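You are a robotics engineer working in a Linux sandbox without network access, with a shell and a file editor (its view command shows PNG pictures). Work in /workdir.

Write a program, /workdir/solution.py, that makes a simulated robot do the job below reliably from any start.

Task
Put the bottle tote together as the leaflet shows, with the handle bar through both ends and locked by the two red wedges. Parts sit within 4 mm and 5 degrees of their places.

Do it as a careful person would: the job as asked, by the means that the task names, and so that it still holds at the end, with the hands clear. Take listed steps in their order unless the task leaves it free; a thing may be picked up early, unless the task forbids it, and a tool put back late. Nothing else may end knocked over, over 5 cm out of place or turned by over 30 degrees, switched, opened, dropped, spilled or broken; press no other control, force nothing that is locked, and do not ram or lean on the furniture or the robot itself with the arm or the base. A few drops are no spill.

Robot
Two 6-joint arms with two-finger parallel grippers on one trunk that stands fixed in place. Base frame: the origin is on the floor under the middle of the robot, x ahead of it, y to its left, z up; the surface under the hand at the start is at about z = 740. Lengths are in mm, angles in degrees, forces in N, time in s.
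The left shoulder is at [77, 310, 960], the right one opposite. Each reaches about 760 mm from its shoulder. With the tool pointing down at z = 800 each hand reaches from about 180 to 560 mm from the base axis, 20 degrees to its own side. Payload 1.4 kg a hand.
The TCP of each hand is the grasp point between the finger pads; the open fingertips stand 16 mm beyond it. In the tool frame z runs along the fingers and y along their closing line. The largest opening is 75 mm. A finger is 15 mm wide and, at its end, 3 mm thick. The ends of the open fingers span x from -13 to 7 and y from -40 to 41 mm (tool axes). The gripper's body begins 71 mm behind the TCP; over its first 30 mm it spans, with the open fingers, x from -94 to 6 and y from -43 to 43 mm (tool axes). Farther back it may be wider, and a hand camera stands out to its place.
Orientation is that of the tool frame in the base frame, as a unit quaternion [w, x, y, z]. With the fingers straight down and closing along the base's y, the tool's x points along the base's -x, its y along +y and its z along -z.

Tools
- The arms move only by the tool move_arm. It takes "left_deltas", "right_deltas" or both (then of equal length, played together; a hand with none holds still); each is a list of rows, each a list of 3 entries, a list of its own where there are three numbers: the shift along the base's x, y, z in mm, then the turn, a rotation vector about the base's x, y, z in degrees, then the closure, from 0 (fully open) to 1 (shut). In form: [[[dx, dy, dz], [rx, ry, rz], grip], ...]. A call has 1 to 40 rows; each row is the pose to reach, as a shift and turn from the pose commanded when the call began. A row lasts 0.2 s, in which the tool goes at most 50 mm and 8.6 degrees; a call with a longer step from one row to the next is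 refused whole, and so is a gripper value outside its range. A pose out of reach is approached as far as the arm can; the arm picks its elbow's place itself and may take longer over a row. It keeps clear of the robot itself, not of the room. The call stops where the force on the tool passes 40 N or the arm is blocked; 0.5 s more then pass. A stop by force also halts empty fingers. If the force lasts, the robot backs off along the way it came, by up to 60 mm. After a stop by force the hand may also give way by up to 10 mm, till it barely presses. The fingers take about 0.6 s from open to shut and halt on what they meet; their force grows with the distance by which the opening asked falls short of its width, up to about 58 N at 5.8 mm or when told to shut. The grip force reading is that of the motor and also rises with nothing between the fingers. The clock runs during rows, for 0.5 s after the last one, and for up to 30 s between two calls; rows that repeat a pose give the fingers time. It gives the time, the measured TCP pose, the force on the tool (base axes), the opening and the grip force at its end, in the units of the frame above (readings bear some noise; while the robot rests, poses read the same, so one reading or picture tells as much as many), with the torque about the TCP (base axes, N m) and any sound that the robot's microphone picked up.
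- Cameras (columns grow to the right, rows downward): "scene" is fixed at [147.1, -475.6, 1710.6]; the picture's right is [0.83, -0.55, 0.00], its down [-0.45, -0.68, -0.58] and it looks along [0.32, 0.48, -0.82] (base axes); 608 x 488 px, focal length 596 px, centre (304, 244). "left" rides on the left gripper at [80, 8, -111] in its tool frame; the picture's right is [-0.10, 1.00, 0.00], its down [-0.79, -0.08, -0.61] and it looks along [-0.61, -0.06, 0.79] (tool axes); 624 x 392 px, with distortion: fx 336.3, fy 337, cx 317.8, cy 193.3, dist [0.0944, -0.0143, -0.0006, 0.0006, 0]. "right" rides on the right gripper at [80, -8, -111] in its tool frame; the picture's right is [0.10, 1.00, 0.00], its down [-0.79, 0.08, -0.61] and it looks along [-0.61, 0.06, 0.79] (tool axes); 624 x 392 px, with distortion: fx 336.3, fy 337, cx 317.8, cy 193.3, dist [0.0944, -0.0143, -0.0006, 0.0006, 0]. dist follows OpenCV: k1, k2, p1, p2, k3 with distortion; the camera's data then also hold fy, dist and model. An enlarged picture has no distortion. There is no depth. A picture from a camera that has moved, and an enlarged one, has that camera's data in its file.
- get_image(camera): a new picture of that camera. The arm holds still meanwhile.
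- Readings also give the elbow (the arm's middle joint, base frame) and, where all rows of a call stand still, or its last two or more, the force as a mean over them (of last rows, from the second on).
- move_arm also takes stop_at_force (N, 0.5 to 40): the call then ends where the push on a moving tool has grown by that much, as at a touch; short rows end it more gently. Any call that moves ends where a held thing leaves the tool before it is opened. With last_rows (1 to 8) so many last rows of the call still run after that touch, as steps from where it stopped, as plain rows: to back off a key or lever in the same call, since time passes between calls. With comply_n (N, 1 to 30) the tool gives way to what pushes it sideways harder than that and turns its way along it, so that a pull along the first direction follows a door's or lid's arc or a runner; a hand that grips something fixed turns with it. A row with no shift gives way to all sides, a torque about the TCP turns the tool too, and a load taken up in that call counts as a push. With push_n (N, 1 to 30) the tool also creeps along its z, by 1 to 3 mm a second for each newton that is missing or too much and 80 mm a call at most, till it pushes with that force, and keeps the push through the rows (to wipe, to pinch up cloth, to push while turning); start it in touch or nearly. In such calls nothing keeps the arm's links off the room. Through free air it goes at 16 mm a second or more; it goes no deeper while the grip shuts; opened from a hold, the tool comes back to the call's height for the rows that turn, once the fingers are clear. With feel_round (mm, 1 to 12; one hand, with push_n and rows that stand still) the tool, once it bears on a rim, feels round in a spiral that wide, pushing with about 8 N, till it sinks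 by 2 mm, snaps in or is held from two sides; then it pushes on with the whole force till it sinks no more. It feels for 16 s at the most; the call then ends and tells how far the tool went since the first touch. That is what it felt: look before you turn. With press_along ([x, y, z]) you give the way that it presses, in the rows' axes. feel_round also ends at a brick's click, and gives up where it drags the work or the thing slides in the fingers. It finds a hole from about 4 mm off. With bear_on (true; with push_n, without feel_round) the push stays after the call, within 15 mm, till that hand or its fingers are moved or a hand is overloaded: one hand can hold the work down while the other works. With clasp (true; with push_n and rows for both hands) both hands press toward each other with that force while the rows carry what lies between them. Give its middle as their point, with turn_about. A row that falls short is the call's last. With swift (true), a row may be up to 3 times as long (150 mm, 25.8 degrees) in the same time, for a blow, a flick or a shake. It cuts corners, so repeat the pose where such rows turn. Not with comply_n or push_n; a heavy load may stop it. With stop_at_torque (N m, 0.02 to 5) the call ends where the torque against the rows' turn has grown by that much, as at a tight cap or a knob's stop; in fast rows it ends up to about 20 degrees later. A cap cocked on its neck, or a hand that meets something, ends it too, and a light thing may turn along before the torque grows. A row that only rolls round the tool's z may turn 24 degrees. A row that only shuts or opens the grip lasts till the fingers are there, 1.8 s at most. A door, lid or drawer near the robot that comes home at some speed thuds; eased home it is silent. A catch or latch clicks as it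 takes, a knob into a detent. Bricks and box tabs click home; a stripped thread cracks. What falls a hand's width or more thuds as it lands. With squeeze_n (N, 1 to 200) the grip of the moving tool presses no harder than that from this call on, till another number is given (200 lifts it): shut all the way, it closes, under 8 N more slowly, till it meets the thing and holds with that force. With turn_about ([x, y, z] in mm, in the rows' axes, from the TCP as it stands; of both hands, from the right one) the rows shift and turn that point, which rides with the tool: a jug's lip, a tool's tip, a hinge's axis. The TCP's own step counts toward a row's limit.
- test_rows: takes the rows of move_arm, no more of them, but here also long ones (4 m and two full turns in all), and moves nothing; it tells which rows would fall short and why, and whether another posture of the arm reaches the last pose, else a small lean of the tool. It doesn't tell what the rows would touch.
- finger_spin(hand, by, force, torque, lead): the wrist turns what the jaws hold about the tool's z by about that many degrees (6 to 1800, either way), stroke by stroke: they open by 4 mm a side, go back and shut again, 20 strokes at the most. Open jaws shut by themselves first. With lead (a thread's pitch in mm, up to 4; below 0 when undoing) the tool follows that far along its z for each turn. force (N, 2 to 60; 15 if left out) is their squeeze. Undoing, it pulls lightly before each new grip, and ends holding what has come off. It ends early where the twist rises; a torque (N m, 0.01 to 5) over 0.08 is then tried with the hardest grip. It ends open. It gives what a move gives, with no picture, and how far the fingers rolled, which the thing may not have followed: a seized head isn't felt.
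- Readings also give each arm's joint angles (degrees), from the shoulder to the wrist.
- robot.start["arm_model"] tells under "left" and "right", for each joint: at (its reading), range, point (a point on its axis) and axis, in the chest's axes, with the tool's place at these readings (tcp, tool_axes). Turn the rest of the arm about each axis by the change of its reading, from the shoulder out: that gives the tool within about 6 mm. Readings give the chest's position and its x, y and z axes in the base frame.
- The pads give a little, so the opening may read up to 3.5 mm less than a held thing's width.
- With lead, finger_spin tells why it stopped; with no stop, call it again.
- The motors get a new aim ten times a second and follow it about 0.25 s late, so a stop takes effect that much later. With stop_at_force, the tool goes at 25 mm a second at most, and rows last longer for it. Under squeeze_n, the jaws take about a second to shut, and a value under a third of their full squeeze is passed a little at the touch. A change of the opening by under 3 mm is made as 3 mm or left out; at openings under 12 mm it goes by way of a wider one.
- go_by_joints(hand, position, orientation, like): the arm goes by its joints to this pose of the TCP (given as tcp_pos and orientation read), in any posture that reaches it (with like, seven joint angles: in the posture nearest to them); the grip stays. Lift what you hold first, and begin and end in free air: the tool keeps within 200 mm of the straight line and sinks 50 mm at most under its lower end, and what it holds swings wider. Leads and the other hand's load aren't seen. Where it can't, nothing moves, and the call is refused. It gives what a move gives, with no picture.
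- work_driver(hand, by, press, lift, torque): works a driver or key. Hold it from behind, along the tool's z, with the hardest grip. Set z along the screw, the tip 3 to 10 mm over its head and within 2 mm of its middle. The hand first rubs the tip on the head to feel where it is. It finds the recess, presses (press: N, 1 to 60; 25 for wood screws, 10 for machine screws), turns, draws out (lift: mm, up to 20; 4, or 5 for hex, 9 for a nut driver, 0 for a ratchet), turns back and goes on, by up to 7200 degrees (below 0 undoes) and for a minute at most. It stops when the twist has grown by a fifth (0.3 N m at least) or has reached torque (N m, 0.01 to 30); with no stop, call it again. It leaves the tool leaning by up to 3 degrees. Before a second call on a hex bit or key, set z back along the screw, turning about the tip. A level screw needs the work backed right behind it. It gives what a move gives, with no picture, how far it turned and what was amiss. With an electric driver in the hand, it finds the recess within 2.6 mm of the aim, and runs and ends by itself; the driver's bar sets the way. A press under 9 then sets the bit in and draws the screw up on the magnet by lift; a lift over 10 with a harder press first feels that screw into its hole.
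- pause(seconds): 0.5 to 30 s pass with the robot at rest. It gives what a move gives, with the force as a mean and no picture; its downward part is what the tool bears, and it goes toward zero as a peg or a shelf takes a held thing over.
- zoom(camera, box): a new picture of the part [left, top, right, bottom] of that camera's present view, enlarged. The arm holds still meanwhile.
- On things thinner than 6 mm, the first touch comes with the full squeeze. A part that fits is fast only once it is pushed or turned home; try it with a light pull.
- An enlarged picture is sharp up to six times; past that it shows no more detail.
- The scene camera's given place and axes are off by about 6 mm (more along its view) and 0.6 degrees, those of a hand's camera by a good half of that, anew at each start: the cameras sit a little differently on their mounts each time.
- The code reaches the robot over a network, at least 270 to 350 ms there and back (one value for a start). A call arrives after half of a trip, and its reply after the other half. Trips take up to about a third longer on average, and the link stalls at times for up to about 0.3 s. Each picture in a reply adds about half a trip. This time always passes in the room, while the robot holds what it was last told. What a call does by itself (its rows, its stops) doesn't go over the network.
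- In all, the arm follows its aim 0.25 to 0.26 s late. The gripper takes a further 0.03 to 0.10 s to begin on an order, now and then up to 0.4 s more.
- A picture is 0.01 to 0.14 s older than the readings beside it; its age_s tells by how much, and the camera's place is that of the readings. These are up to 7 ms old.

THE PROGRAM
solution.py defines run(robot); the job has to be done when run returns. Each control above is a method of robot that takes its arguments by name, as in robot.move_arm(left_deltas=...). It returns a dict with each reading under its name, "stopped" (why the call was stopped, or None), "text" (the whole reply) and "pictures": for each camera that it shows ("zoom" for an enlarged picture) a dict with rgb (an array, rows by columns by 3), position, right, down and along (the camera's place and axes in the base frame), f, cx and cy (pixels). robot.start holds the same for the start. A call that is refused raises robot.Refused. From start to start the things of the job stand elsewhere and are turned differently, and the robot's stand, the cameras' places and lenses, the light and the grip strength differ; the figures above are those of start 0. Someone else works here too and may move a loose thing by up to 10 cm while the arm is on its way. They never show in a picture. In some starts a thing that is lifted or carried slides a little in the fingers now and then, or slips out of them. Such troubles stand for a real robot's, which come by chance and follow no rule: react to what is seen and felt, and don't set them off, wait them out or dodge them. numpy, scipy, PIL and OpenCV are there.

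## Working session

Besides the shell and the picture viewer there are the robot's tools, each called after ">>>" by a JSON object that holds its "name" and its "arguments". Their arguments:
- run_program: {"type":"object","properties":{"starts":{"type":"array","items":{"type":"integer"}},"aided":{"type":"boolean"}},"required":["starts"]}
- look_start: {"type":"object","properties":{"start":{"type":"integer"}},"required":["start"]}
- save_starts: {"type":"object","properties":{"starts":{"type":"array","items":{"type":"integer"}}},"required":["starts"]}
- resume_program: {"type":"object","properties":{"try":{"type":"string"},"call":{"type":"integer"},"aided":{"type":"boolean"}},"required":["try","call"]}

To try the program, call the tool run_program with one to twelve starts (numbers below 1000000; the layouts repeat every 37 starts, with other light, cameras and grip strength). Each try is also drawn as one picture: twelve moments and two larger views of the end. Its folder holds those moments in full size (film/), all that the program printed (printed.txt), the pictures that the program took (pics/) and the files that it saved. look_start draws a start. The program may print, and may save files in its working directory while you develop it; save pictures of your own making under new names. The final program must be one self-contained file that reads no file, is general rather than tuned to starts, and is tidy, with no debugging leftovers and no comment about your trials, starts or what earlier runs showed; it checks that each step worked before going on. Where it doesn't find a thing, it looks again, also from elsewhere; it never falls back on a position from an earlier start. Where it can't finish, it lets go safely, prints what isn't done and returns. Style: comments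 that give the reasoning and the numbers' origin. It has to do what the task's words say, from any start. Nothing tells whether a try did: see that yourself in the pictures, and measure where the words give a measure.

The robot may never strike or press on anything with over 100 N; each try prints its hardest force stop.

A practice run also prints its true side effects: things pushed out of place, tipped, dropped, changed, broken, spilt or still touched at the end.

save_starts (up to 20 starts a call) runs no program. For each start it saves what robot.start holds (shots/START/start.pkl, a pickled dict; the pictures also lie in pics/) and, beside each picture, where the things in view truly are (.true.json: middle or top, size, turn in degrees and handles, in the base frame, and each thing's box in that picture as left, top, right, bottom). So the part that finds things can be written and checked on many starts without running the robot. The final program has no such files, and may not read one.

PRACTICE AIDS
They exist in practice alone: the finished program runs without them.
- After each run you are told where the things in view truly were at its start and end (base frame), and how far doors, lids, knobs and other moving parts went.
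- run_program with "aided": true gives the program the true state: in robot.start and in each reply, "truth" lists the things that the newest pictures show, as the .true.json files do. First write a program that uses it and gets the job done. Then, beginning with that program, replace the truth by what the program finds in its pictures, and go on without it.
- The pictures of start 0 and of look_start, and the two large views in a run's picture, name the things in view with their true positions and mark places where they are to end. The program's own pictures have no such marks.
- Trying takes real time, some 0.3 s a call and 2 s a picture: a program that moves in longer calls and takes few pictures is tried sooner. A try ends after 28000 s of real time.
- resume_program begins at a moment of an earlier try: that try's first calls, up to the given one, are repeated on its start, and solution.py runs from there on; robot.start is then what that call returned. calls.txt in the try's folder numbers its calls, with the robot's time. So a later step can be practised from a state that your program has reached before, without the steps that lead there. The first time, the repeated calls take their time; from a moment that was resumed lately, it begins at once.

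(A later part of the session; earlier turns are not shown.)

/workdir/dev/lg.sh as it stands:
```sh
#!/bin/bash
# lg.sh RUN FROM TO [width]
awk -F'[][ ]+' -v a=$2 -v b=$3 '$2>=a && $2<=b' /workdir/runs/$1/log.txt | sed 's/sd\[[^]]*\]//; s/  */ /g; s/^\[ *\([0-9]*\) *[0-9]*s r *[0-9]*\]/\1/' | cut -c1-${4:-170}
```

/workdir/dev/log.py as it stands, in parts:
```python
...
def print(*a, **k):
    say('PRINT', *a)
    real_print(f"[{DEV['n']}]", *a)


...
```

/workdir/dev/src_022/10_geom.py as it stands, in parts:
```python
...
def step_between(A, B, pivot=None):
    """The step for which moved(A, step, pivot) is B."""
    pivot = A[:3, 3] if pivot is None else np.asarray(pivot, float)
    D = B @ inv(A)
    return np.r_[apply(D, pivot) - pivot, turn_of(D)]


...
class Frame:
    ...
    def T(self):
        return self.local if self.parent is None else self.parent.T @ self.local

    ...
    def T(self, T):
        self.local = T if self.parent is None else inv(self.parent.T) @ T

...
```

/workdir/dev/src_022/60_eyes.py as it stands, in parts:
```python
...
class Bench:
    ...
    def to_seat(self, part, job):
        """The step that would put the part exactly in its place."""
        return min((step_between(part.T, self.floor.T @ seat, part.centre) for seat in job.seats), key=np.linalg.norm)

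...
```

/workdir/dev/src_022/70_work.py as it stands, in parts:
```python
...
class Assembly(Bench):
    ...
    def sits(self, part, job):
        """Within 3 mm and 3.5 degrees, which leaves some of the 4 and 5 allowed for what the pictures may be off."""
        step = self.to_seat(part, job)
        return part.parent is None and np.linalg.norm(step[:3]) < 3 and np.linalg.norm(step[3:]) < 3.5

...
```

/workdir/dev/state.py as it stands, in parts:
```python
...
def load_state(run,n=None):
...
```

```bash
cd /workdir && cat src/25_search.py src/15_kit.py src/45_jobs.py
```

```text
# ---------------------------------------------------------------------------
# Searching by colour, for what may be too far from its expected place for the
# edges to lock on: the board at the start, and parts that lie about.
# ---------------------------------------------------------------------------

UPRIGHTS = Rotation.create_group("O").as_matrix()  # the 24 ways of putting a box down


def hue_misfit(view, colours, looks):
    return (np.linalg.norm(hue(colours) - view.camera.tint - looks[..., :2], axis=-1) / looks[..., 2]) ** 2


def likely_stands(view, bodies, height):
    """Poses of the robot in the world at which the view's colours match the bodies as seen from above.

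    The view's camera is still in the robot's frame; height is that of the board."""
    above = np.array([0, 0, 3000.0])
    rays = box(np.arange(-160, 250, 22), np.arange(-470, 480, 22), (0,)) - above
    reach, which, _ = cast(above, rays, bodies)
    points = above + reach[:, None] * rays
    looks = looks_of(bodies, which)
    places = box(np.arange(300, 700, 10), np.arange(-250, 260, 10), (height,))
    found = []
    for yaw in range(-24, 25, 3):
        pixels, _ = view.project(apply(pose(turn=Z * yaw), points) + places[:, None])
        score = (np.exp(-hue_misfit(view, view.colours(pixels), looks)) * view.shows(pixels)).sum(1)
        found.append((score.max(), yaw, places[score.argmax()]))
    return [inv(pose(place, Z * yaw)) for _, yaw, place in sorted(found, reverse=True)[:3]]


class Stains:
    """Where a view shows a material that the known bodies don't account for."""

    GRID = 3  # px

    def __init__(self, view, bodies, material):
        self.view, bodies = view, bodies + view.screens
        self.pixels = np.stack(np.meshgrid(*(np.arange(0, n, self.GRID) + 1.5 for n in view.size)), -1)
        depth, which, _ = cast(view.camera.T[:3, 3], view.rays(self.pixels), bodies)
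        self.depth = depth.reshape(self.pixels.shape[:2])
        looks = looks_of(bodies, which.reshape(self.depth.shape))
        colours = view.colours(self.pixels)
        sought = hue_misfit(view, colours, np.array(HUES[material]))
        # From 1 for the sought colour where another was expected, to -1 for any other colour.
        self.worth = np.clip(np.minimum(hue_misfit(view, colours, looks), 2.5) + 0.15 - 1.5 * sought, -1, 1)
        self.worth *= view.shows(self.pixels) & np.isfinite(self.depth) & (looks[..., 2] < 0.5)

    def at(self, points):
        pixels, depth = self.view.project(points)
        column, row = np.moveaxis(np.clip(pixels / self.GRID, 0, np.subtract(self.depth.shape[::-1], 1)).astype(int), -1, 0)
        return self.worth[row, column] * (depth > 30) * (depth < self.depth[row, column] + 6)

    def draw(self, count):
        """Points that could be what stains the view, at up to 100 mm before the known surfaces."""
        chance = cv2.erode(np.maximum(self.worth, 0), np.ones((2, 2))).ravel() ** 2 + 1e-9
        drawn = RANDOM.choice(len(chance), count, p=chance / chance.sum())
        depth = np.minimum(self.depth.ravel()[drawn], 3000) - 100 * RANDOM.random(count) ** 2
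        return self.view.camera.T[:3, 3] + depth[:, None] * self.view.rays(self.pixels.reshape(-1, 2)[drawn])


def likely_poses(solid, views, bodies):
    """Poses at which the solid fills the stains of all the views, by breeding from the best of many guesses."""
    stains = [Stains(view, bodies, solid.material) for view in views]
    inside = solid.filling[:120] - solid.centre
    surfaces = [body for body in bodies if body.solid in (TABLE, BOARD, FLOOR)]

    def ranked(turns, centres):
        points = inside @ turns.transpose(0, 2, 1) + centres[:, None]
        sunk = sum(body.solid.distance(apply(inv(body.T), points[:, :30])) < -2 for body in surfaces)
        score = sum(stain.at(points).mean(1) for stain in stains) - len(stains) * (sunk + (points[:, :30, 2] < -40)).mean(1)
        order = np.argsort(-score)
        return turns[order], centres[order], score[order]

    centres = np.vstack([stain.draw(6000 // len(stains)) for stain in stains])
    count = len(centres)
    turns = (Rotation.from_rotvec(Z * RANDOM.uniform(0, 7, (count, 1))).as_matrix() @ UPRIGHTS[RANDOM.integers(24, size=count)])
    centres -= (turns @ inside[RANDOM.integers(len(inside), size=count), :, None])[..., 0]
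    turns, centres, score = ranked(turns, centres)
    for kept in (400, 300, 200, 150, 100, 80, 60, 60, 60, 60, 60, 60):
        parents = RANDOM.integers(kept, size=2000)
        vigour = 10 ** RANDOM.uniform(-1.2, 0, (2000, 1))
        # A part looks much the same when it is turned over, so a share of the offspring is.
        flips = UPRIGHTS[RANDOM.integers(24, size=2000)]
        flips[RANDOM.random(2000) > 0.3] = np.eye(3)
        nudges = Rotation.from_rotvec(vigour * RANDOM.normal(size=(2000, 3)) * (10, 10, 20), degrees=True).as_matrix()
        turns, centres, score = ranked(
            np.concatenate([turns[:kept], nudges @ turns[parents] @ flips]),
            np.concatenate([centres[:kept], centres[parents] + vigour * RANDOM.normal(size=(2000, 3)) * (18, 18, 8)]))
    best = pose(centres[0], turns[0])
    # Colour tells little about how a slim part is rolled, or which way up it is.
    rolls = range(0, 360, 30) if score[0] > 0.1 else []
    return [best @ pose(turn=roll * solid.long_axis) @ pose(-solid.centre) for roll in rolls]



def likely_holds(part, T, pads, views, bodies):
    """Of all the poses to which a part that is held at T can slide and swing between the pads, those that best
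    fill the stains.  The holding hand's own camera sees it edge-on and is left out."""
    others = [body for body in bodies if body is not part]
    stains = [Stains(view, others, part.solid.material) for view in views if not view.camera.rides_on(part.parent)]
    inside, found = apply(inv(pads) @ T, part.solid.filling), []
    pinched = inside[:700] * (1, 0, 1)
    for angle in range(-120, 121, 8) if stains else ():
        swung = pads @ pose(turn=angle * Y)
        score = sum(stain.at(apply(swung, inside[:150] - pinched[:, None])).mean(1) for stain in stains)
        found.append((score.max(), angle, swung @ pose(-pinched[score.argmax()]) @ inv(pads) @ T))
    return [guess for *_, guess in sorted(found, reverse=True)[:6]]


# ---------------------------------------------------------------------------
# The kit, measured in enlarged pictures.  A part's x runs along it, its y
# through its thickness, and its origin is the middle of its lower edge.  The
# world's origin is on the board under the middle of the tote's floor, with
# axes like the robot's.  Every joint has 1.5 mm of play.
# ---------------------------------------------------------------------------

END = Solid([box((-55, 55), (-6, 6), (0, 8)), box((-85, 85), (-6, 6), (8, 68)),
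             box((-62.25, 62.25), (-6, 6), (68, 88)), slab([(-50, 88), (50, 88), (28, 150), (-28, 150)], 12),
             slab([(-28, 174), (28, 174), (28, 179), (20, 187), (-20, 187), (-28, 179)], 12)]
            + both(box((73.75, 85), (-6, 6), (68, 88)), box((11, 28), (-6, 6), (150, 174))), "cherry")
LONG = Solid([box((-87, 87), (-4, 4), (0, 41))] + both(box((4.75, 87), (-4, 4), (41, 76))), "pine")
SHORT = Solid([box((-61.5, 61.5), (-4, 4), (34, 68))] + both(box((4.75, 61.5), (-4, 4), (0, 34))), "pine")
RAIL = Solid([box((-115, 115), (-5, 5), (20, 40)), box((-87.25, 87.25), (-5, 5), (0, 20))]
             + both(box((100.75, 115), (-5, 5), (0, 20))), "walnut")
BAR = Solid([box((-100, 100), (-10, 10), (0, 22))]
            + both(np.vstack([box((113.5, 125), (-10, 10), (0, 22)), box((128,), (-7, 7), (3, 19))]),
                   *both(box((100, 113.5), (4.25, 10), (0, 22)), flip=(1, -1, 1))), "pine")
WEDGE = Solid([slab([(-11, 30), (11, 30), (11, 60), (7, 64), (-7, 64), (-11, 60)], 12),
               box((-3.5, 3.5), (-6, 6), (0, 30))], "red")
# Notches as their x, the z of their two ends, and their width.
NOTCHES = {LONG: [(0, 41, 76, 9.5)], SHORT: [(0, 0, 34, 9.5)], RAIL: [(x, 0, 20, 13.5) for x in (-94, 94)]}

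FLOOR = Solid([box((-85, 85), (-115, 115), (0, 10))]
              + both(box((-55.75, 55.75), (100.75, 115), (10, 18)), flip=(1, -1, 1))
              + both(box((55.75, 85), (-115, 115), (10, 18)), box((4.75, 55.75), (-87.25, 87.25), (10, 18))), "cherry")
BOARD = Solid([box((-105, 195), (-420, 420), (-15, 0))], "board")
TABLE = Solid([box((-330, 430), (-600, 600), (-45, -15))], "table", outlined=False)
# The leaflet's stand and the scrap pan behind the board, drawn large enough to hold them wherever they stand.
PROPS = Solid([np.vstack([box((220, 400), (-135, 355), (-15,)), box((355, 400), (-135, 355), (265,))]),
               box((210, 320), (-345, -195), (-15, 16))], None, outlined=False)

ALONG_Y = (0, 0, -90)
STORED = {"far end": (END, pose((-15, 255, 0))), "near end": (END, pose((-15, 320, 0))),
          "long divider": (LONG, pose((30, -280, 0), ALONG_Y)), "short divider": (SHORT, pose((-25, 190, 0))),
          "rail 1": (RAIL, pose((-80, -280, 0), ALONG_Y)), "rail 2": (RAIL, pose((-25, -280, 0), ALONG_Y)),
          "bar": (BAR, pose((165, -280, 12), ALONG_Y)),
          "wedge 1": (WEDGE, pose((-70, 385, 3))), "wedge 2": (WEDGE, pose((0, 385, 3)))}


def holder(name):
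    """The two strips between which a plate stands."""
    solid, T = STORED[name]
    inner = solid.size[1] / 2 + 1
    return [apply(T, strip) for strip in both(box((-45, 45), (inner, inner + 10), (0, 18)), flip=(1, -1, 1))]


HOLDERS = Solid([strip for name in list(STORED)[:6] for strip in holder(name)]
                + both(box((86, 101), (-60, 60), (0, 12))) + both(box((-50, 50), (116, 131), (0, 12)), flip=(1, -1, 1))
                + [box((143, 187), (y - 6, y + 6), (0, 12)) for y in (-210, -350)]
                + [box((-95, 25), (367, 403), (0, 33))], "oak")


# ---------------------------------------------------------------------------
# The leaflet: where each part goes and by which way it gets there.
# ---------------------------------------------------------------------------

def misplacement(part, T):
    """How far each of the part's corners is from where it would be at T."""
    return apply(part.T, part.solid.corners) - apply(T, part.solid.corners)


class Way:
    """A part's last stretch to its seat, by the distance that is left.

    gates: distances at which a joint begins.  swerve: (distance, step) pairs that take the part aside on the
    way.  stop: the distance at which it is let go."""

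    def __init__(self, seat, start, gates, heading=-Z, swerve=((0, np.zeros(6)),), pivot=(0, 0, 0), stop=0, cost=0):
        self.seat, self.start, self.gates, self.heading = seat, start, gates, heading
        self.swerve, self.pivot, self.stop, self.cost = swerve, apply(seat, pivot), stop, cost
        self.bottoms = heading[2] < 0  # only the bar, which goes in sideways, meets no stop

    def at(self, left):
        knots, steps = zip(*self.swerve)
        step = np.array([np.interp(left, knots, column) for column in np.transpose(steps)])
        return shifted(moved(self.seat, step, self.pivot), -self.heading * left)

    def holds(self, part):
        """Whether the part is in its joints on this way, or just before them."""
        return any(np.abs(misplacement(part, self.at(left))).max() < 25 + part.solid.size[2] / 12
                   for left in np.arange(0, self.gates[0] - 5, 10))

    def stations(self, start, end, spacing):
        """Distances from start to end, both included, that miss no bend of the way."""
        even = np.linspace(start, end, 2 + int(abs(start - end) / spacing))
        knots = [knot for knot, _ in self.swerve if min(start, end) < knot < max(start, end)]
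        return sorted([*even, *knots], reverse=bool(start > end))


class Job:
    """One part of the leaflet.  joints: (the mate's solid, a point of the joint, the axes in which it binds)."""

    def __init__(self, name, solid, seat, ways, joints):
        self.name, self.solid, self.joints = name, solid, joints
        # Every part is the same when turned half round about its upright.
        self.seats = [seat, seat @ pose(turn=180 * Z)]
        self.ways = [way for seat in self.seats for way in ways(seat)]
        self.part, self.failed = None, []  # the part that is in place; the grasps with which a step has failed

    def holds(self, part):
        return any(way.holds(part) for way in self.ways)


def tilt(lean, yaw=0):
    """The step that leans a part towards the robot and turns it about the upright."""
    return np.r_[0, 0, 0, turn_of(pose(turn=-lean * Y) @ pose(turn=yaw * Z))]


def end_job(side):
    # The tenon is 8 mm deep.
    return Job("end", END, pose((0, 94 * side, 10)), lambda seat: [Way(seat, 32, [8])],
               [(FLOOR, (x, 94 * side, 18), (X, Y)) for x in (-55, 55)])


def long_divider_job():
    # Between the ends it has 1 mm to spare, so it comes in askew and is squared just above its groove.  The hand
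    # stands upright between the ends; where the arm is too short for that, the divider leans towards the robot
    # by as much as the play allows at the depth where it is let go.
    def way(seat, lean, yaw, **terms):
        askew = tilt(1.5 * lean + 4, yaw)
        return Way(seat, 84, [8], **terms, swerve=[(8, tilt(lean)), (14, tilt(lean + 1)), (22, askew), (34, askew),
                                                   (84, askew - np.r_[100 * X, 0, 0, 0])])

    def ways(seat):
        return [way(seat, lean, yaw, stop=stop, cost=cost) for yaw in (-40, 40)
                for lean, stop, cost in ((0, 0, 0), (3, 0, 0.5), (6, 1, 2.5), (9, 3, 6), (12, 4, 11))]

    return Job("long divider", LONG, pose((0, 0, 10), ALONG_Y), ways,
               [joint for y in (-88, 88) for joint in ((FLOOR, (0, y, 18), (X,)), (END, (0, y, 50), (Y,)))])


def short_divider_job():
    # Its notch meets the long divider's top edge first, and the long divider's notch 34 mm further down.
    return Job("short divider", SHORT, pose((0, 0, 18)), lambda seat: [Way(seat, 88, [68, 34])],
               [(LONG, (0, 0, 75), (X, Y))])


def rail_job(side):
    # Its notches meet the ends 40 mm above the seat, the ends' notches 20 mm above it.  Where the arm is too
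    # short to hold it upright it may lean as much as the 1.5 mm of play allow at the depth where it is let go.
    def ways(seat):
        return [Way(seat, 60, [40, 20], swerve=[(0, tilt(lean))], pivot=(0, 0, 30), stop=stop, cost=cost)
                for lean, stop, cost in ((0, 0, 0), (2.5, 0, 1), (5, 9, 3), (8, 12, 6))]

    return Job("rail", RAIL, pose((68 * side, 0, 58), ALONG_Y), ways,
               [(END, (68 * side, y, 92), (X, Y)) for y in (-94, 94)])


def bar_job():
    # Its nose meets the first window 228 mm before the seat and the second 40 mm before it.  It is carried
    # 0.7 mm above the sills: higher up it would lift the ends.
    return Job("handle bar", BAR, pose((0, 0, 160), ALONG_Y),
               lambda seat: [Way(seat, 245, [226, 38], side * Y, [(0, tilt(lean) + np.r_[0.7 * Z, 0, 0, 0])],
                                 pivot=(0, 0, 11), cost=lean) for side in (1, -1) for lean in (0, 2)],
               [(END, (0, y, 171), (X, Y)) for y in (-94, 94)])


def wedge_job(side):
    # It keeps 4 mm off the end till its tongue is below the end's top.
    return Job("wedge", WEDGE, pose((0, 106.75 * side, 152)),
               lambda seat: [Way(seat, 62, [30], swerve=[(36, np.zeros(6)), (42, np.r_[4 * side * Y, 0, 0, 0])])],
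               [(BAR, (0, 106.75 * side, 182), (X, Y))])


def leaflet():
    """The steps in the leaflet's order; of a pair, the one that is harder to get at comes first."""
    return [end_job(-1), end_job(1), long_divider_job(), short_divider_job(), rail_job(1), rail_job(-1),
            bar_job(), wedge_job(-1), wedge_job(1)]
```

```bash
cd /workdir && dev/lg.sh 022_start80 140 175 200 | head -80; cat dev/state.py; cat dev/log.py
```

```text
140 look r:295/0.62 l:310/0.79 | long divider 72/0.92 w0.88 [-108.8 -3.7 128.5] yaw -129.0 up [-13.2 0.7] ERR [ 0.2 0.3 -0.5] yaw -0.0 truetilt 13
140 left 82.2 astray 4.1 mates [ 0.2 93.3 103.5] [-0. 0.] [ 0.1 -94.6 103.5] [ 0. -0.1]
141 advance [32.2] -> left 29.4 astray 0.1
143 look r:135/0.76 l:167/0.78 | long divider 45/0.94 w0.90 [-10.3 0.4 75.4] yaw -129.4 up [-12.3 0.3] ERR [-0.3 0.4 0.4] yaw -0.4 truetilt 12
143 left 29.5 astray 2.1 mates [ 0.1 93.5 103.6] [ 0.1 -0.1] [ 0.1 -94.4 103.5] [ 0.2 -0.1]
144 advance [13] -> left 13.4 astray 0.8
146 look r:86/0.97 l:168/0.78 | long divider 28/0.85 w0.54 [-5.3 -0.1 60.1] yaw -90.1 up [-6.4 0. ] ERR [-0.3 -0.1 0.1] yaw -0.1 truetilt 6
146 left 12.5 astray 1.0 mates [ 0.2 93.5 103.6] [ 0.1 -0. ] [ 0.1 -94.5 103.5] [0.1 0.2]
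147 advance [10 2] -> left 0.7 astray 0.9
149 look r:77/0.96 l:161/0.75 | long divider 27/1.00 w1.00 [-3.4 -0.9 48.4] yaw -89.9 up [-5.8 -0.1] ERR [-0.4 0.1 0.4] yaw 0.1 truetilt 6
149 left 0.8 astray 0.9 mates [ 0.2 93.5 103.6] [0. 0.] [ 0.2 -94.5 103.5] [0.1 0.2]
150 advance [-2] -> left 0.8 astray 0.8
152 look r:75/0.99 l:159/0.74 | long divider 25/0.96 w0.96 [-3.5 -0.6 48.4] yaw -89.9 up [-5.7 -0.2] ERR [-0.5 0.4 0.4] yaw 0.1 truetilt 6
152 left 1.0 astray 0.8 mates [ 0.1 93.6 103.6] [0. 0.] [ 0.1 -94.1 103.5] [0.1 0.2]
160 look r:241/0.95 l:176/0.76 | long divider 50/0.93 w0.50 [ 0.6 -0. 47.7] yaw -90.2 up [ 0.3 -0.2] ERR [ 0.6 1. -0.3] yaw -0.2 truetilt 0
163 look l:213/0.69
166 look r:161/0.77
167 spot long divider True 3 [-0.8 -1.5 48.1] yaw -90.3 up [-1.5 -0.1] ERR [-0.8 -0.5 0.1] yaw -0.3 truetilt 0
167 PRINT there is no grasp that gets the long divider to its place
170 look l:142/0.82
173 look r:216/0.84
174 spot long divider True 3 [-1.5 -1.3 48.2] yaw -90.5 up [-2.2 -0.4] ERR [-1.5 -0.3 0.2] yaw -0.5 truetilt 0
174 PRINT there is no grasp that gets the long divider to its place
from fake import *
import glob
def restore(a, state):
    named = {p.name: p for p in a.parts}
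    a.trunk.pivot, a.scene.local, a.scene.tint, a.floor.T = state['pivot'], state['scene'], state['tint'], state['floor']
    for arm, (fields, tint, load) in zip(a.arms, state['arms']):
        vars(arm).update({k: v for k, v in fields.items() if k in vars(arm)}, lag=np.zeros(6))
        arm.camera.tint, arm.load = tint, named.get(load)
    a.stand_at(state['trunk'])
    for name, (local, side) in state['parts'].items():
        named[name].local, named[name].parent = local, next((arm for arm in a.arms if arm.side == side), None)
    for n in named: named[n].lost = n in state['lost']
    for job, n in zip(a.jobs, state['jobs']): job.part = named.get(n)
def load_state(run,n=None):
    f=sorted(glob.glob(f'/workdir/runs/{run}/state_*.pkl'))[-1] if n is None else f'/workdir/runs/{run}/state_{n:03d}.pkl'
    st=pickle.load(open(f,'rb')); r=Fake(); a=Blind(r); a.watch=False; restore(a,st)
    for arm in a.arms:
        r.T[arm.side]=arm.aim=arm.reading
        x,y,z,w=Rotation.from_matrix(arm.reading[:3,:3]).as_quat()
        r.st.update({arm.side+'_tcp_pos':arm.reading[:3,3],arm.side+'_orientation':[w,x,y,z],arm.side+'_opening':arm.opening})
        if arm.load: r.width[arm.side]=arm.opening
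    return a


# ======================= development logging =======================
import pickle, time, traceback, os
np.set_printoptions(precision=1, suppress=True, linewidth=200)
DEV = dict(n=0, clock=0, truth=[], replies=[], looks=0, draw=True, t0=time.time(), assembly=None)
import builtins
real_print = builtins.print
DEV['file'] = None
TRUE_NAMES = {END: "tote end", LONG: "long divider", SHORT: "short divider", RAIL: "side rail", BAR: "handle bar", WEDGE: "tusk wedge"}


def say(*a):
    real_print(f"[{DEV['n']:3d} {DEV['clock']:5.0f}s r{time.time() - DEV['t0']:5.0f}]", *a, flush=True, file=DEV['file'])


def print(*a, **k):
    say('PRINT', *a)
    real_print(f"[{DEV['n']}]", *a)


class Recorder:
    def __init__(self, robot):
        self.robot, self.start, self.Refused = robot, robot.start, robot.Refused
        self.note("start", {}, robot.start)

    def note(self, name, kw, r):
        DEV['clock'] = r.get('clock', DEV['clock'])
        if r.get('truth'):
            DEV['truth'] = r['truth']
        slim = dict(r)
        slim['pictures'] = {k: dict(p, rgb=cv2.imencode('.png', p['rgb'])[1] if name == 'start' else None) for k, p in (r.get('pictures') or {}).items()}
        DEV['replies'].append((name, kw, slim))

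    def __getattr__(self, name):
        def call(**kw):
            r = getattr(self.robot, name)(**kw)
            DEV['n'] += 1
            if len(DEV['replies']) > LIMIT:
                raise RuntimeError('call limit')
            self.note(name, kw, r)
            if r.get('stopped') or 'out of reach' in r['text'] or r.get('sound') or 'sound' in r['text']:
                say('  !!', r.get('stopped'), r['text'][:400].replace('\n', ' | '))
            return r
        return call


def overlay(fit, view):
    im = np.clip(255 * (view.rgb / 255) ** .7, 0, 255).astype(np.uint8)
    for m, t in zip(fit.marks, fit.trust):
        if m.view is view:
            for p, s, w in zip(m.pixel, m.span, t):
                a, b = (view.raw(p - s * .35) - .5) * 16, (view.raw(p + s * .35) - .5) * 16
                cv2.line(im, tuple(int(v) for v in a), tuple(int(v) for v in b), (0, 255, 0) if w > .3 else (0, 80, 255), 1, cv2.LINE_AA, 4)
    return im


def save_fit(fit, name):
    if DEV['draw'] and fit.views:
        ims = [overlay(fit, v) for v in fit.views]
        ims = [cv2.resize(i, (int(i.shape[1] * 392 / i.shape[0]), 392)) if i.shape[0] != 392 else i for i in ims]
        cols = min(len(ims), 3)
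        M = np.zeros((392 * ((len(ims) + cols - 1) // cols), 624 * cols, 3), np.uint8)
        for k, i in enumerate(ims):
            M[392 * (k // cols):392 * (k // cols + 1), 624 * (k % cols):624 * (k % cols) + min(i.shape[1], 624)] = i[:, :624]
        cv2.imwrite(name, M[..., ::-1], [cv2.IMWRITE_JPEG_QUALITY, 85])


def truth_of(part, a):
    things = DEV['truth']['things'] if isinstance(DEV['truth'], dict) else DEV['truth']
    if not things or part.solid not in TRUE_NAMES:
        return ''
    origin = inv(a.trunk.T)[:3, 3]
    origin = np.r_[min((475, 525), key=lambda v: abs(v - origin[0])), np.round(origin[1] / 50) * 50, 755]
    cands = [t for t in things if t['name'] == TRUE_NAMES[part.solid]]
    if not cands:
        return ''
    t = min(cands, key=lambda t: np.linalg.norm(np.array(t['centre']) - origin - part.centre))
    yaw = np.degrees(np.arctan2(part.T[1, 0], part.T[0, 0]))
    return f"ERR {part.centre - (np.array(t['centre']) - origin)} yaw {(yaw - t['yaw'] + 90) % 180 - 90:.1f} truetilt {t['tilt']}"


def brief(T, c):
    return f"{c} yaw {np.degrees(np.arctan2(T[1, 0], T[0, 0])):.1f} up {np.degrees(T[:2, 2])}"


def wrap(cls, name, before=None, after=None):
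    orig = getattr(cls, name)

    def f(self, *a, **k):
        if before:
            before(self, *a, **k)
        r = orig(self, *a, **k)
        if after:
            after(self, r, *a, **k)
        return r
    setattr(cls, name, f)


def after_look(self, fit, arms, around=None, part=None, spread=None, thorough=False):
    save_fit(fit, f"L{DEV['n']:03d}.jpg")
    text = ' '.join(f"{c.name[0]}:{fit.support(camera=c)[0]}/{fit.support(camera=c)[1]:.2f}" for c in dict.fromkeys(v.camera for v in fit.views))
    if part:
        n, share = fit.support([part])
        text += f" | {part.name} {n}/{share:.2f} w{fit.weakest(part)[1]:.2f} {brief(part.T, part.centre)} sd{np.sqrt(np.diag(fit.doubt_of(part))).round(2).tolist()} {truth_of(part, self)}"
    say('   look', text)


def after_plan(self, p, job, parts, holder=None):
    if not p:
        return
    g = p[0] if len(p) == 1 else p[1]
    a = g.action
    say(job.name, 'TAKE' if not holder else 'PUT' if len(p) == 1 else 'PASS', g.arm.side, a and a.part.name, 'cost %.1f act %.1f' % (g.cost, a.cost if a else 0), 'NOTCH' * g.inside,
        'at', g.grasp[:3, 3].round(), 'z', g.grasp[:3, 2].round(2).tolist(), 'x', g.grasp[:3, 0].round(1), 'open', round(g.opening), 'back', g.back)


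def after_survey(self, r):
    say('stand', inv(self.trunk.T)[:3, 3], 'floor', brief(self.floor.T, self.floor.T[:3, 3]))
    for arm in self.arms:
        say(arm.side, 'errors', arm.errors, 'tint', arm.camera.tint.round(2).tolist())
    for part in self.parts:
        say('  ', part.name, brief(part.T, part.centre), truth_of(part, self))


def after_measure(self, r, *a, **k):
    say(f"     left {self.left:.1f} astray {self.astray:.1f} mates", *(f"{m.centre} {np.degrees(m.T[:2, 2])}" for m in self.mates or [self.assembly.floor]))


wrap(Bench, 'look', after=after_look)
wrap(Bench, 'survey', after=after_survey)
wrap(Bench, 'spot', after=lambda self, r, part, views, *a: say('spot', part.name, r, len(views), brief(part.T, part.centre), truth_of(part, self)))
wrap(Bench, 'post_watcher', after=lambda self, r, *a, **k: say('   watcher', r and r[0].camera.T[:3, 3]))
wrap(Assembly, 'plan', after=after_plan)
wrap(Assembly, "take_up", after=lambda self, r, g: say("   lifted", g.action.part.name, "bottom %.1f" % bottom(g.action.part.solid, g.action.part.T)))
wrap(Assembly, 'go_to', before=lambda self, g: g.width or say('DRAG', g.arm.side, g.action.part.name, g.action.path[-1][:3, 3] - g.action.path[0][:3, 3], 'z', (g.action.path[0] @ g.grasp)[:3, 2].round(2).tolist(), 'cost %.1f' % g.cost))
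wrap(Assembly, 'shut', after=lambda self, r, grip, *a: say('   gripped', round(grip.arm.opening, 1), 'of', round(grip.width, 1), 'lag', grip.arm.lag))
wrap(Insertion, 'measure', after=after_measure)
wrap(Insertion, 'advance', after=lambda self, r, *to, **k: say(f'     advance {np.round(to, 1)} -> left {self.left:.1f} astray {self.astray:.1f}'))
wrap(Insertion, 'circle', after=lambda self, r, g: say(f'     advance circle -> left {self.left:.1f} astray {self.astray:.1f}'))
wrap(Bench, 'follow', after=lambda self, r, part, *a: r and say('   FOLLOWED', part.name, brief(part.T, part.centre), truth_of(part, self)))
wrap(Arm, 'distrust', after=lambda self, r, f: f and say('   distrust', self.side, f))
wrap(Assembly, '__init__', after=lambda self, r, *a: DEV.update(assembly=self))


def snapshot(a, *args):
    name = lambda p: p and p.name
    side = lambda f: f and f.side
    pickle.dump(dict(n=DEV['n'], start=DEV['start'], trunk=a.trunk.T, pivot=a.trunk.pivot, scene=a.scene.local, tint=a.scene.tint, floor=a.floor.T,
                     parts={p.name: (p.local, side(p.parent)) for p in a.parts}, lost=[p.name for p in a.parts if p.lost], jobs=[name(j.part) for j in a.jobs],
                     arms=[({k: v for k, v in vars(arm).items() if isinstance(v, (np.ndarray, float, int, bool, np.bool_))}, arm.camera.tint, name(arm.load)) for arm in a.arms]),
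                open(f"state_{DEV['n']:03d}.pkl", 'wb'))


def restore(a, state):
    named = {p.name: p for p in a.parts}
    a.trunk.pivot, a.scene.local, a.scene.tint, a.floor.T = state['pivot'], state['scene'], state['tint'], state['floor']
    for arm, (fields, tint, load) in zip(a.arms, state['arms']):
        vars(arm).update({k: v for k, v in fields.items() if k in vars(arm)}, lag=np.zeros(6))
        arm.camera.tint, arm.load = tint, named.get(load)
    a.stand_at(state['trunk'])
    for name, (local, side) in state['parts'].items():
        named[name].local, named[name].parent = local, next((arm for arm in a.arms if arm.side == side), None)
    for n in named:
        named[n].lost = n in state['lost']
    for job, n in zip(a.jobs, state['jobs']):
        job.part = named.get(n)


wrap(Assembly, 'plan', before=snapshot)
real_run = run
RESUME = None
LIMIT = 900


def run(robot):
    DEV['file'] = open('log.txt', 'w')
    try:
        recorder = Recorder(robot)
        DEV['start'] = DEV['replies'][0][2]
        if RESUME:
            state = pickle.load(open(RESUME, 'rb'))
            DEV['start'], DEV['n'] = state['start'], state['n']
            recorder.start = dict(state['start'], pictures={k: dict(p, rgb=cv2.imdecode(p['rgb'], 1)) for k, p in state['start']['pictures'].items()})
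            Bench.survey = lambda self: restore(self, state)
        real_run(recorder)
    except Exception:
        say(traceback.format_exc())
        real_print(DEV['n'], traceback.format_exc()[-300:])
    finally:
        pickle.dump(DEV['replies'], open('log.pkl', 'wb'))
    say('END')
```

```bash
cd /workdir && ls runs/022_start80/state_* | head -40 | tr '\n' ' '; cat > dev/t54.py <<'E'
import sys; sys.path.insert(0,'dev')
from state import *
np.set_printoptions(precision=1,suppress=True,linewidth=200)
for n in map(int,sys.argv[2:]):
    a=load_state(sys.argv[1],n)
    print(n,'floor',step_between(np.eye(4),a.floor.T), [j.part and j.part.name for j in a.jobs], 'lost',[p.name for p in a.parts if p.lost])
    for j in a.jobs[:4]:
        for p in a.parts:
            if p.solid is j.solid and np.linalg.norm(a.to_seat(p,j)[:3])<20: print('   ',j.name,p.name,a.to_seat(p,j),a.sits(p,j), p.parent)
E
OMP_NUM_THREADS=1 python3 dev/t54.py 022_start80 167 174 181; dev/lg.sh 022_start80 20 100 170 | grep -v advance | head -60
```

```text
runs/022_start80/state_027.pkl runs/022_start80/state_038.pkl runs/022_start80/state_066.pkl runs/022_start80/state_081.pkl runs/022_start80/state_094.pkl runs/022_start80/state_123.pkl runs/022_start80/state_134.pkl runs/022_start80/state_167.pkl runs/022_start80/state_174.pkl runs/022_start80/state_183.pkl runs/022_start80/state_190.pkl runs/022_start80/state_205.pkl runs/022_start80/state_212.pkl runs/022_start80/state_219.pkl runs/022_start80/state_237.pkl runs/022_start80/state_244.pkl runs/022_start80/state_251.pkl runs/022_start80/state_258.pkl runs/022_start80/state_270.pkl runs/022_start80/state_303.pkl runs/022_start80/state_315.pkl runs/022_start80/state_351.pkl runs/022_start80/state_362.pkl runs/022_start80/state_391.pkl runs/022_start80/state_408.pkl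 runs/022_start80/state_460.pkl runs/022_start80/state_473.pkl runs/022_start80/state_503.pkl runs/022_start80/state_516.pkl runs/022_start80/state_530.pkl 167 floor [-0.3  0.1 -0.  -0.   0.  -0.1] ['far end', 'near end', None, None, None, None, None, None, None] lost []
    end far end [-0.4  0.4 -0.  -0.1  0.   0. ] True None
    end near end [-0.3  0.4 -0.   0.2  0.   0. ] True None
    long divider long divider [  0.5   1.6  -0.1   0.5 178.5  -0.2] False None
174 floor [-0.2  0.3 -0.  -0.   0.  -0.1] ['far end', 'near end', None, None, None, None, None, None, None] lost []
    end far end [-0.3  0.8 -0.  -0.  -0.1  0. ] True None
    end near end [-0.2  0.5  0.   0.  -0.  -0.1] True None
    long divider long divider [  1.3   1.6  -0.2   0.9 177.8  -0.7] False None
21 look r:159/0.89
23 look r:148/0.72
27 spot rail 2 True 13 [ 98.1 -263. 20. ] yaw -75.9 up [-0. -0.1] ERR [ 0.1 -0. 0. ] yaw 0.1 truetilt 0
27 stand [466.1 -1.6 755.4] floor [-0. -0.1 -0. ] yaw -0.0 up [0. 0.]
27 left errors [ -0.4 -0.5 0.4 -1.2 1.5 -1.4 -12.4 -1.3 -0.6 1.9 -1.4 -1.5 0.1 -0. 0. 0.1 -0. 0. -0. 0. 0. ] tint [-0.05, 0.03]
27 right errors [ -0.5 -0.2 -0.2 -4.6 0.2 -1.9 -29.5 3.2 -0.9 -1. 1.5 3.8 0. -0.7 -0.1 -0. -0. -0. 0. -0. -0. ] tint [0.04, -0.01]
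27 far end [-15. 255. 93.5] yaw 0.0 up [0. 0.] ERR [-0. 0. -0.5] yaw 0.0 truetilt 0
27 near end [-15. 320.1 93.5] yaw 0.0 up [0. 0.] ERR [ 0. 0.1 -0.5] yaw 0.0 truetilt 0
27 long divider [ 30.1 -280. 37.9] yaw -90.0 up [-0.1 -0.1] ERR [ 0.1 0. -0.1] yaw 0.0 truetilt 0
27 short divider [-25.1 190. 34.1] yaw -0.0 up [ 0.2 -0. ] ERR [-0.1 0. 0.1] yaw -0.0 truetilt 0
27 rail 1 [ -80. -280. 20.1] yaw -90.0 up [0.1 0. ] ERR [-0. 0. 0.1] yaw -0.0 truetilt 0
27 rail 2 [ 98.1 -263. 20. ] yaw -75.9 up [-0. -0.1] ERR [ 0.1 -0. 0. ] yaw 0.1 truetilt 0
27 bar [ 165.1 -280.1 23. ] yaw -89.9 up [-0.8 -0.1] ERR [ 0.1 -0.1 0. ] yaw 0.1 truetilt 0
27 wedge 1 [-69.8 385.3 35. ] yaw 0.1 up [-0.1 -0.1] ERR [ 0.2 0.3 -0. ] yaw 0.1 truetilt 0
27 wedge 2 [ 0.3 385.1 35. ] yaw 0.0 up [-0.2 0.1] ERR [0.3 0.1 0. ] yaw 0.0 truetilt 0
27 end TAKE left far end cost 2.1 act 0.0 at [-29. 0. 98.] z [0.87, 0.0, -0.5] x [-0.5 0. -0.9] open 34 back 60.0
31 look l:258/0.88 s:232/0.95 | far end 125/0.89 w0.83 [-14.9 255.2 93.4] yaw 0.1 up [0. 0.] ERR [ 0.1 0.2 -0.6] yaw 0.1 truetilt 0
35 gripped 11.6 of 12.0 lag [ 0. -0.1 0.1 0.2 -0. -0. ]
38 look l:78/0.77 s:196/0.91 | far end 57/0.98 w0.94 [-15.9 254.5 129.7] yaw 0.2 up [ 0.3 -0.3] ERR [ 0.1 -0.5 0.7] yaw 0.2 truetilt 0
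38 lifted far end bottom 35.9
38 end PUT left far end cost 2.1 act 0.0 at [-28. -0. 98.] z [0.86, -0.0, -0.5] x [-0.5 0. -0.9] open 29 back 60.0
40 watcher [-206.7 -265.1 212.9]
44 look l:133/0.88 r:345/0.91 | far end 133/0.89 w0.82 [ 2.3 -91.6 127.9] yaw -0.3 up [ 4. -1.] ERR [ 0.3 0.4 -0.1] yaw -0.3 truetilt 4
44 left 30.6 astray 4.4 mates [-0. -0.1 9. ] [0. 0.]
49 look l:122/0.82 r:166/0.99 s:78/0.97 | far end 124/0.91 w0.85 [ -0.1 -94.4 116.7] yaw -0.4 up [-0.3 -0. ] ERR [-0.1 0.6 -0.3] yaw -0.4 truetilt 0
49 left 13.6 astray 0.8 mates [-0. -0.1 9. ] [0. 0.]
54 look l:145/0.85 r:159/0.99 s:77/0.96 | far end 112/0.90 w0.81 [ -0.1 -94.3 106.8] yaw -0.0 up [-0.1 -0.2] ERR [-0.1 0.7 -0.2] yaw -0.0 truetilt 0
54 left 3.5 astray 0.2 mates [-0. -0.1 9. ] [0. 0.]
59 look l:153/0.84 r:158/0.99 s:76/0.97 | far end 112/0.90 w0.82 [ 0.2 -94. 103.9] yaw -0.1 up [-0.3 -0. ] ERR [ 0.2 -0. -0.1] yaw -0.1 truetilt 0
59 left 0.8 astray 0.7 mates [-0. -0.1 9. ] [0. 0.]
66 look l:174/0.91 r:176/1.00 s:105/0.83 | far end 174/0.97 w0.88 [ 0.3 -94.2 103.8] yaw -0.2 up [-0.1 -0.1] ERR [ 0.3 0.8 -0.2] yaw -0.2 truetilt 0
66 end TAKE left near end cost 2.0 act 0.0 at [ 4. 0. 182.] z [0.77, 0.0, -0.64] x [-0.6 0. -0.8] open 34 back 60.0
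70 look l:25/0.96 s:183/0.88 | near end 67/0.92 w0.67 [-14.8 320.3 93. ] yaw 0.1 up [-0. -0.] ERR [ 0.2 0.3 -1. ] yaw 0.1 truetilt 0
74 gripped 11.6 of 12.0 lag [ 0. -0. -0. 0.1 -0.1 -0.1]
75 !! stopped in row 6 (left hand): the held thing left the tool; the commanded pose is now the measured one clock: 211.3 | left_tcp_pos: [472.8, 321.1, 979.6] | left_ori
75 PRINT the part slipped out of the fingers
77 look l:88/0.54
80 look r:84/0.59
81 spot near end True 3 [-12.1 330. 94.1] yaw -0.1 up [-0. 6.8] ERR [-0.1 0. 0.1] yaw -0.1 truetilt 7
81 end TAKE left near end cost 2.1 act 0.0 at [-29. 0. 98.] z [0.87, 0.0, -0.5] x [-0.5 0. -0.9] open 34 back 60.0
87 look l:145/0.88 s:188/0.96 | near end 146/0.91 w0.91 [-12. 330.3 93.3] yaw 0.1 up [0. 6.8] ERR [-0. 0.3 -0.7] yaw 0.1 truetilt 7
91 gripped 11.6 of 12.0 lag [-0. -0.3 0. 0.3 0. -0. ]
94 look l:38/0.79 s:170/0.88 | near end 63/0.85 w0.62 [-12.3 330.2 129.4] yaw 0.2 up [0.2 6.9] ERR [-0.3 0.2 -0.6] yaw 0.2 truetilt 7
94 lifted near end bottom 35.7
94 INJECTED SLIDE of near end [ 0. 2.3 19.4 -0. -6.1 0.7]
94 end PUT left near end cost 2.7 act 0.0 at [-30. -0. 80.] z [0.81, -0.0, -0.59] x [-0.6 0. -0.8] open 29 back 60.0
96 watcher [-179.5 -215.4 252.7]
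100 look l:102/0.72 r:273/0.86 | near end 112/0.89 w0.67 [ -0.2 96.5 116.5] yaw 0.5 up [5.6 0.3] ERR [-0.2 0.5 0.5] yaw 0.5 truetilt 6
100 left 21.7 astray 9.4 mates [-0.1 0. 9. ] [0. 0.]Traceback (most recent call last):
  File "/workdir/dev/t54.py", line 5, in <module>
    a=load_state(sys.argv[1],n)
  File "/workdir/dev/state.py", line 16, in load_state
    st=pickle.load(open(f,'rb')); r=Fake(); a=Blind(r); a.watch=False; restore(a,st)
                   ~~~~^^^^^^^^
FileNotFoundError: [Errno 2] No such file or directory: '/workdir/runs/022_start80/state_181.pkl'
```

```bash
cd /workdir && cat > dev/t55.py <<'E'
import sys,glob; sys.path.insert(0,'dev')
from state import *
np.set_printoptions(precision=2,suppress=True,linewidth=200)
for n in map(int,sys.argv[3:]):
    a=load_state(sys.argv[1],n)
    p=next(p for p in a.parts if p.name==sys.argv[2])
    print(n,p.centre,'z',p.T[:3,2],'x',p.T[:3,0],p.lost,p.parent and p.parent.side)
E
OMP_NUM_THREADS=1 python3 dev/t55.py 022_start80 'long divider' 123 134 167 174 183 190 205 212 219 237 244 251 258; dev/lg.sh 022_start80 120 140 260 | head -20; grep -n "^\[160" runs/022_start80/log.txt | cut -c1-400; sed -n 1,374p src/20_vision.py | sed -n 250,374p
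```

```text
123 [  30.07 -279.97   37.9 ] z [-0. -0.  1.] x [ 0. -1. -0.] False None
134 [  28.75 -279.36   70.72] z [ 0.02 -0.    1.  ] x [ 0. -1. -0.] False right
167 [-0.8  -1.48 48.14] z [-0.03 -0.   -1.  ] x [-0. -1.  0.] False None
174 [-1.48 -1.26 48.22] z [-0.04 -0.01 -1.  ] x [-0.01 -1.    0.01] False None
183 [-0.94 -1.37 47.91] z [-0.04 -0.01 -1.  ] x [-0.   -1.    0.01] False None
190 [-1.66 -1.1  47.74] z [-0.06 -0.   -1.  ] x [-0. -1.  0.] False None
205 [-0.47 -1.28 47.84] z [-0.02 -0.   -1.  ] x [-0. -1.  0.] False None
212 [-0.18 -0.95 47.94] z [-0.01  0.   -1.  ] x [-0. -1. -0.] False None
219 [-1.33 -1.18 47.86] z [-0.05 -0.   -1.  ] x [-0. -1.  0.] False None
237 [-1.1  -1.25 48.04] z [-0.04 -0.   -1.  ] x [-0. -1.  0.] False None
244 [-0.31 -0.99 47.68] z [-0.02  0.   -1.  ] x [-0. -1. -0.] False None
251 [-0.07 -1.12 47.8 ] z [-0.01 -0.   -1.  ] x [-0. -1.  0.] False None
258 [ 0.1  -1.14 48.06] z [0.01 0.   1.  ] x [-0. -1.  0.] False None
123 look l:152/0.92 r:179/0.91 s:131/0.93 | near end 169/0.94 w0.86 [ 0. 93.4 103.8] yaw 0.1 up [0. 0.1] ERR [ 0. -0.6 -0.2] yaw 0.1 truetilt 0
123 long divider TAKE right long divider cost 3.0 act 0.0 at [43. 0. 81.] z [0.0, 0.0, -1.0] x [ 1. -0. 0.] open 30 back 60.0
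127 look r:448/0.92 | long divider 44/0.77 w0.70 [ 29.8 -279.8 37.8] yaw -90.0 up [ 0.5 -0.1] ERR [-0.2 0.2 -0.2] yaw -0.0 truetilt 0
132 gripped 7.2 of 8.0 lag [ 0. -0.3 0.1 0.1 0.1 0. ]
134 look r:202/0.94 | long divider 8/0.67 w0.49 [ 28.8 -279.4 70.7] yaw -90.0 up [ 1.4 -0.2] ERR [ 0.8 0.6 -2.3] yaw 0.0 truetilt 0
134 lifted long divider bottom 32.4
134 long divider PUT right long divider cost 5.7 act 2.5 at [44. -1. 80.] z [-0.0, 0.0, -1.0] x [ 1. -0. -0.] open 24 back 60.0
136 watcher [-237.9 196.9 309.7]
140 look r:295/0.62 l:310/0.79 | long divider 72/0.92 w0.88 [-108.8 -3.7 128.5] yaw -129.0 up [-13.2 0.7] ERR [ 0.2 0.3 -0.5] yaw -0.0 truetilt 13
140 left 82.2 astray 4.1 mates [ 0.2 93.3 103.5] [-0. 0.] [ 0.1 -94.6 103.5] [ 0. -0.1]
93:[160   417s r  716]    look r:241/0.95 l:176/0.76 | long divider 50/0.93 w0.50 [ 0.6 -0.  47.7] yaw -90.2 up [ 0.3 -0.2] sd[0.61, 0.67, 0.35, 0.42, 0.97, 0.29] ERR [ 0.6  1.  -0.3] yaw -0.2 truetilt 0

class Fit:
    """Adjusts the free frames ({frame: covariance}) till the wanted bodies' edges match the views."""

    def __init__(self, views, bodies, free, wanted=None, search=True, expected=None):
        self.frames = list(free)
        self.spread = block_diag(*free.values())
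        self.views, self.bodies, self.wanted = views, bodies, bodies if wanted is None else wanted
        self.start = [(expected or {}).get(frame, frame.local) for frame in self.frames]
        self.cover, self.marks, self.trust = self.spread, [], []
        for coarse in ([True] if search else []) + [False, False]:
            self._improve(coarse)

    def _improve(self, coarse):
        self.marks = [m for m in (Marks(view, self.bodies, self.wanted) for view in self.views) if len(m.owner)]
        if not self.marks:
            return
        slopes, places, merits, noise = [], [], [], []
        for marks in self.marks:
            slopes.append(marks.slopes(self.frames))
            wander = np.sqrt(((slopes[-1] @ self.spread) * slopes[-1]).sum(1))
            radii = np.clip(3 * wander * coarse + 3, 5, 110).round()
            place, merit = marks.search(radii)
            places.append(place)
            merits.append(merit)
            # Edges are found to half a pixel.
            noise.append(np.hypot(1 + np.median(radii) / 100 if coarse else 0.5, marks.view.blur * marks.scale))
        slopes, places, merits, noise = (np.concatenate(a) for a in (slopes, places, merits, noise))
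        step, expected = np.zeros(len(self.spread)), []
        for frame, start in zip(self.frames, self.start):
            expected.append(step_between(frame.T, frame.T @ inv(frame.local) @ start, frame.centre))
        if coarse:
            step = agree(slopes, places, merits, self.spread, noise, 300)
        else:
            step, self.cover, trust, best = settle(slopes, places, merits, self.spread, noise, step,
                                                   np.concatenate(expected))
            cuts = np.cumsum([len(m.owner) for m in self.marks])[:-1]
            self.trust, self.best = np.split(trust, cuts), np.split(best, cuts)
        after = [inv(f.T @ inv(f.local)) @ moved(f.T, s, f.centre) for f, s in zip(self.frames, step.reshape(-1, 6))]
        for frame, local in zip(self.frames, after):
            frame.local = local

    def sought(self, bodies=None):
        """How many stretches of these bodies the views should show."""
        return sum(bodies is None or marks.bodies[i] in bodies for marks in self.marks for i in marks.owner)

    def support(self, bodies=None, camera=None):
        """How many stretches of these bodies were found where they belong, and their share of all."""
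        found = [t[[bodies is None or m.bodies[i] in bodies for i in m.owner]] > 0.3
                 for m, t in zip(self.marks, self.trust) if camera in (None, m.view.camera)]
        found = np.concatenate(found + [np.zeros(0, bool)])
        return int(found.sum()), found.sum() / max(len(found), 1)

    def weakest(self, body):
        """The step of 1 mm for which the least share of the body's telling stretches was found, and that share.

        A rail that is misplaced along its length still matches with all its long edges; this shows it up."""
        arms = apply(body.T, body.solid.skin) - body.centre
        motions = np.concatenate([np.c_[np.tile(axis, (len(arms), 1)), np.radians(np.cross(arms, axis))] for axis in np.eye(3)])
        metric = motions.T @ motions / len(arms)
        sought, found = metric.copy(), metric.copy()  # what no stretch tells of gets the benefit of the doubt
        for marks, trust in zip(self.marks, self.trust):
            own = np.array([marks.bodies[i] is body for i in marks.owner])
            slopes = (marks.slopes([body]) / marks.scale[:, None] * np.where(marks.alike, 0.5, 1)[:, None])[own]
            sought += slopes.T @ slopes
            found += slopes.T * (trust[own] > 0.3) @ slopes
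        shares, steps = eigh(found, sought)
        return steps[:, 0] / np.sqrt(steps[:, 0] @ metric @ steps[:, 0]), shares[0]

    def learn_tints(self):
        """Each camera has a colour cast of its own; the faces beside the edges that were found give it."""
        for marks, trust, best in zip(self.marks, self.trust, self.best):
            sides = marks.sides[np.arange(len(best)), best]
            known = (trust > 0.3)[:, None] & (marks.looks[..., 2] < 0.25) & (sides.mean(2) > 50)
            if known.sum() > 60:
                camera = marks.view.camera
                camera.tint = (camera.tint + np.median((hue(sides) - marks.looks[..., :2])[known], axis=0)) / 2

    def doubt_of(self, frame):
        at = 6 * self.frames.index(frame)
        return self.cover[at:at + 6, at:at + 6]


def seek(part, spread, views, bodies, loose=None, thorough=False):
    """Fit a part, while the loose frames ({frame: covariance}) give way.  As long as its edges don't bear the
    result out, search on: more widely, along the direction that is least borne out, with the part rolled over,
    and sunk, swung round or both in the fingers."""
    loose = loose or {}
    starts, believed = {frame: frame.local for frame in [*loose, part]}, part.T

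    def attempt(T, spread):
        for frame, local in starts.items():
            frame.local = local
        part.T = T
        fit = Fit(views, bodies, {**loose, part: spread}, None if loose else [part])
        # An edge that is missed tells as much against a pose as one that is found tells for it.
        fit.score = 2 * fit.support([part])[0] - fit.sought([part]) - np.linalg.norm(step_between(believed, part.T)) ** 0.5
        fit.poses, fit.pose = {frame: frame.local for frame in starts}, part.T
        fit.weak_way, weakest = fit.weakest(part)
        fit.doubtful = weakest < 0.6 or fit.support([part])[1] < 0.8
        return fit

    best = attempt(believed, spread)
    pads = (part.parent or part).T @ pose(6 * Z)  # about which a held part can swing
    for stage in ["wider", "rolled", "lengthwise", "weak way"] + ["sunk", "swung", "both"] * bool(part.parent and thorough):
        if best.doubtful or thorough and stage == "lengthwise":
            T, middle, near = best.pose, apply(best.pose, part.pivot), doubt(2.5, 1.5)
            # A rail's end and notch look alike when it is off by 14 or 28 mm.
            shifts = np.outer((7, 14, 21, 28, 38), (1, -1)).ravel()
            trials = {"wider": [(believed, factor * spread) for factor in (6, 6, 20, 20)],
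                      "lengthwise": [(shifted(T, mm * T[:3, 0]), near) for mm in shifts],
                      "weak way": [(moved(T, mm * best.weak_way, middle), near) for mm in shifts[:6]],
                      "rolled": [(moved(T, np.r_[0, 0, 0, roll * T[:3, 0]], middle), doubt(2.5, 3))
                                 for roll in (180, 90, 30, -30, 15, -15)[:6 if part.solid in (RAIL, BAR) else 1]],
                      "sunk": [(shifted(believed, -mm * Z), near) for mm in range(10, 51, 10)],
                      "swung": [(moved(believed, np.r_[0, 0, 0, angle * pads[:3, 1]], pads[:3, 3]), 3 * spread)
                                for angle in range(-90, 91, 15)]}
            if stage == "both":
                trials[stage] = [(guess, 6 * spread) for guess in likely_holds(part, believed, pads, views, bodies)]
            rival = max((attempt(*trial) for trial in trials[stage]), key=lambda fit: fit.score, default=best)
            # Scores scatter by a few points: a pose that leaves the doubt standing has to win by much more.
            best = rival if rival.score > best.score + (10 if rival.doubtful else 2) else best
    for frame, local in best.poses.items():
        frame.local = local
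    return best
```

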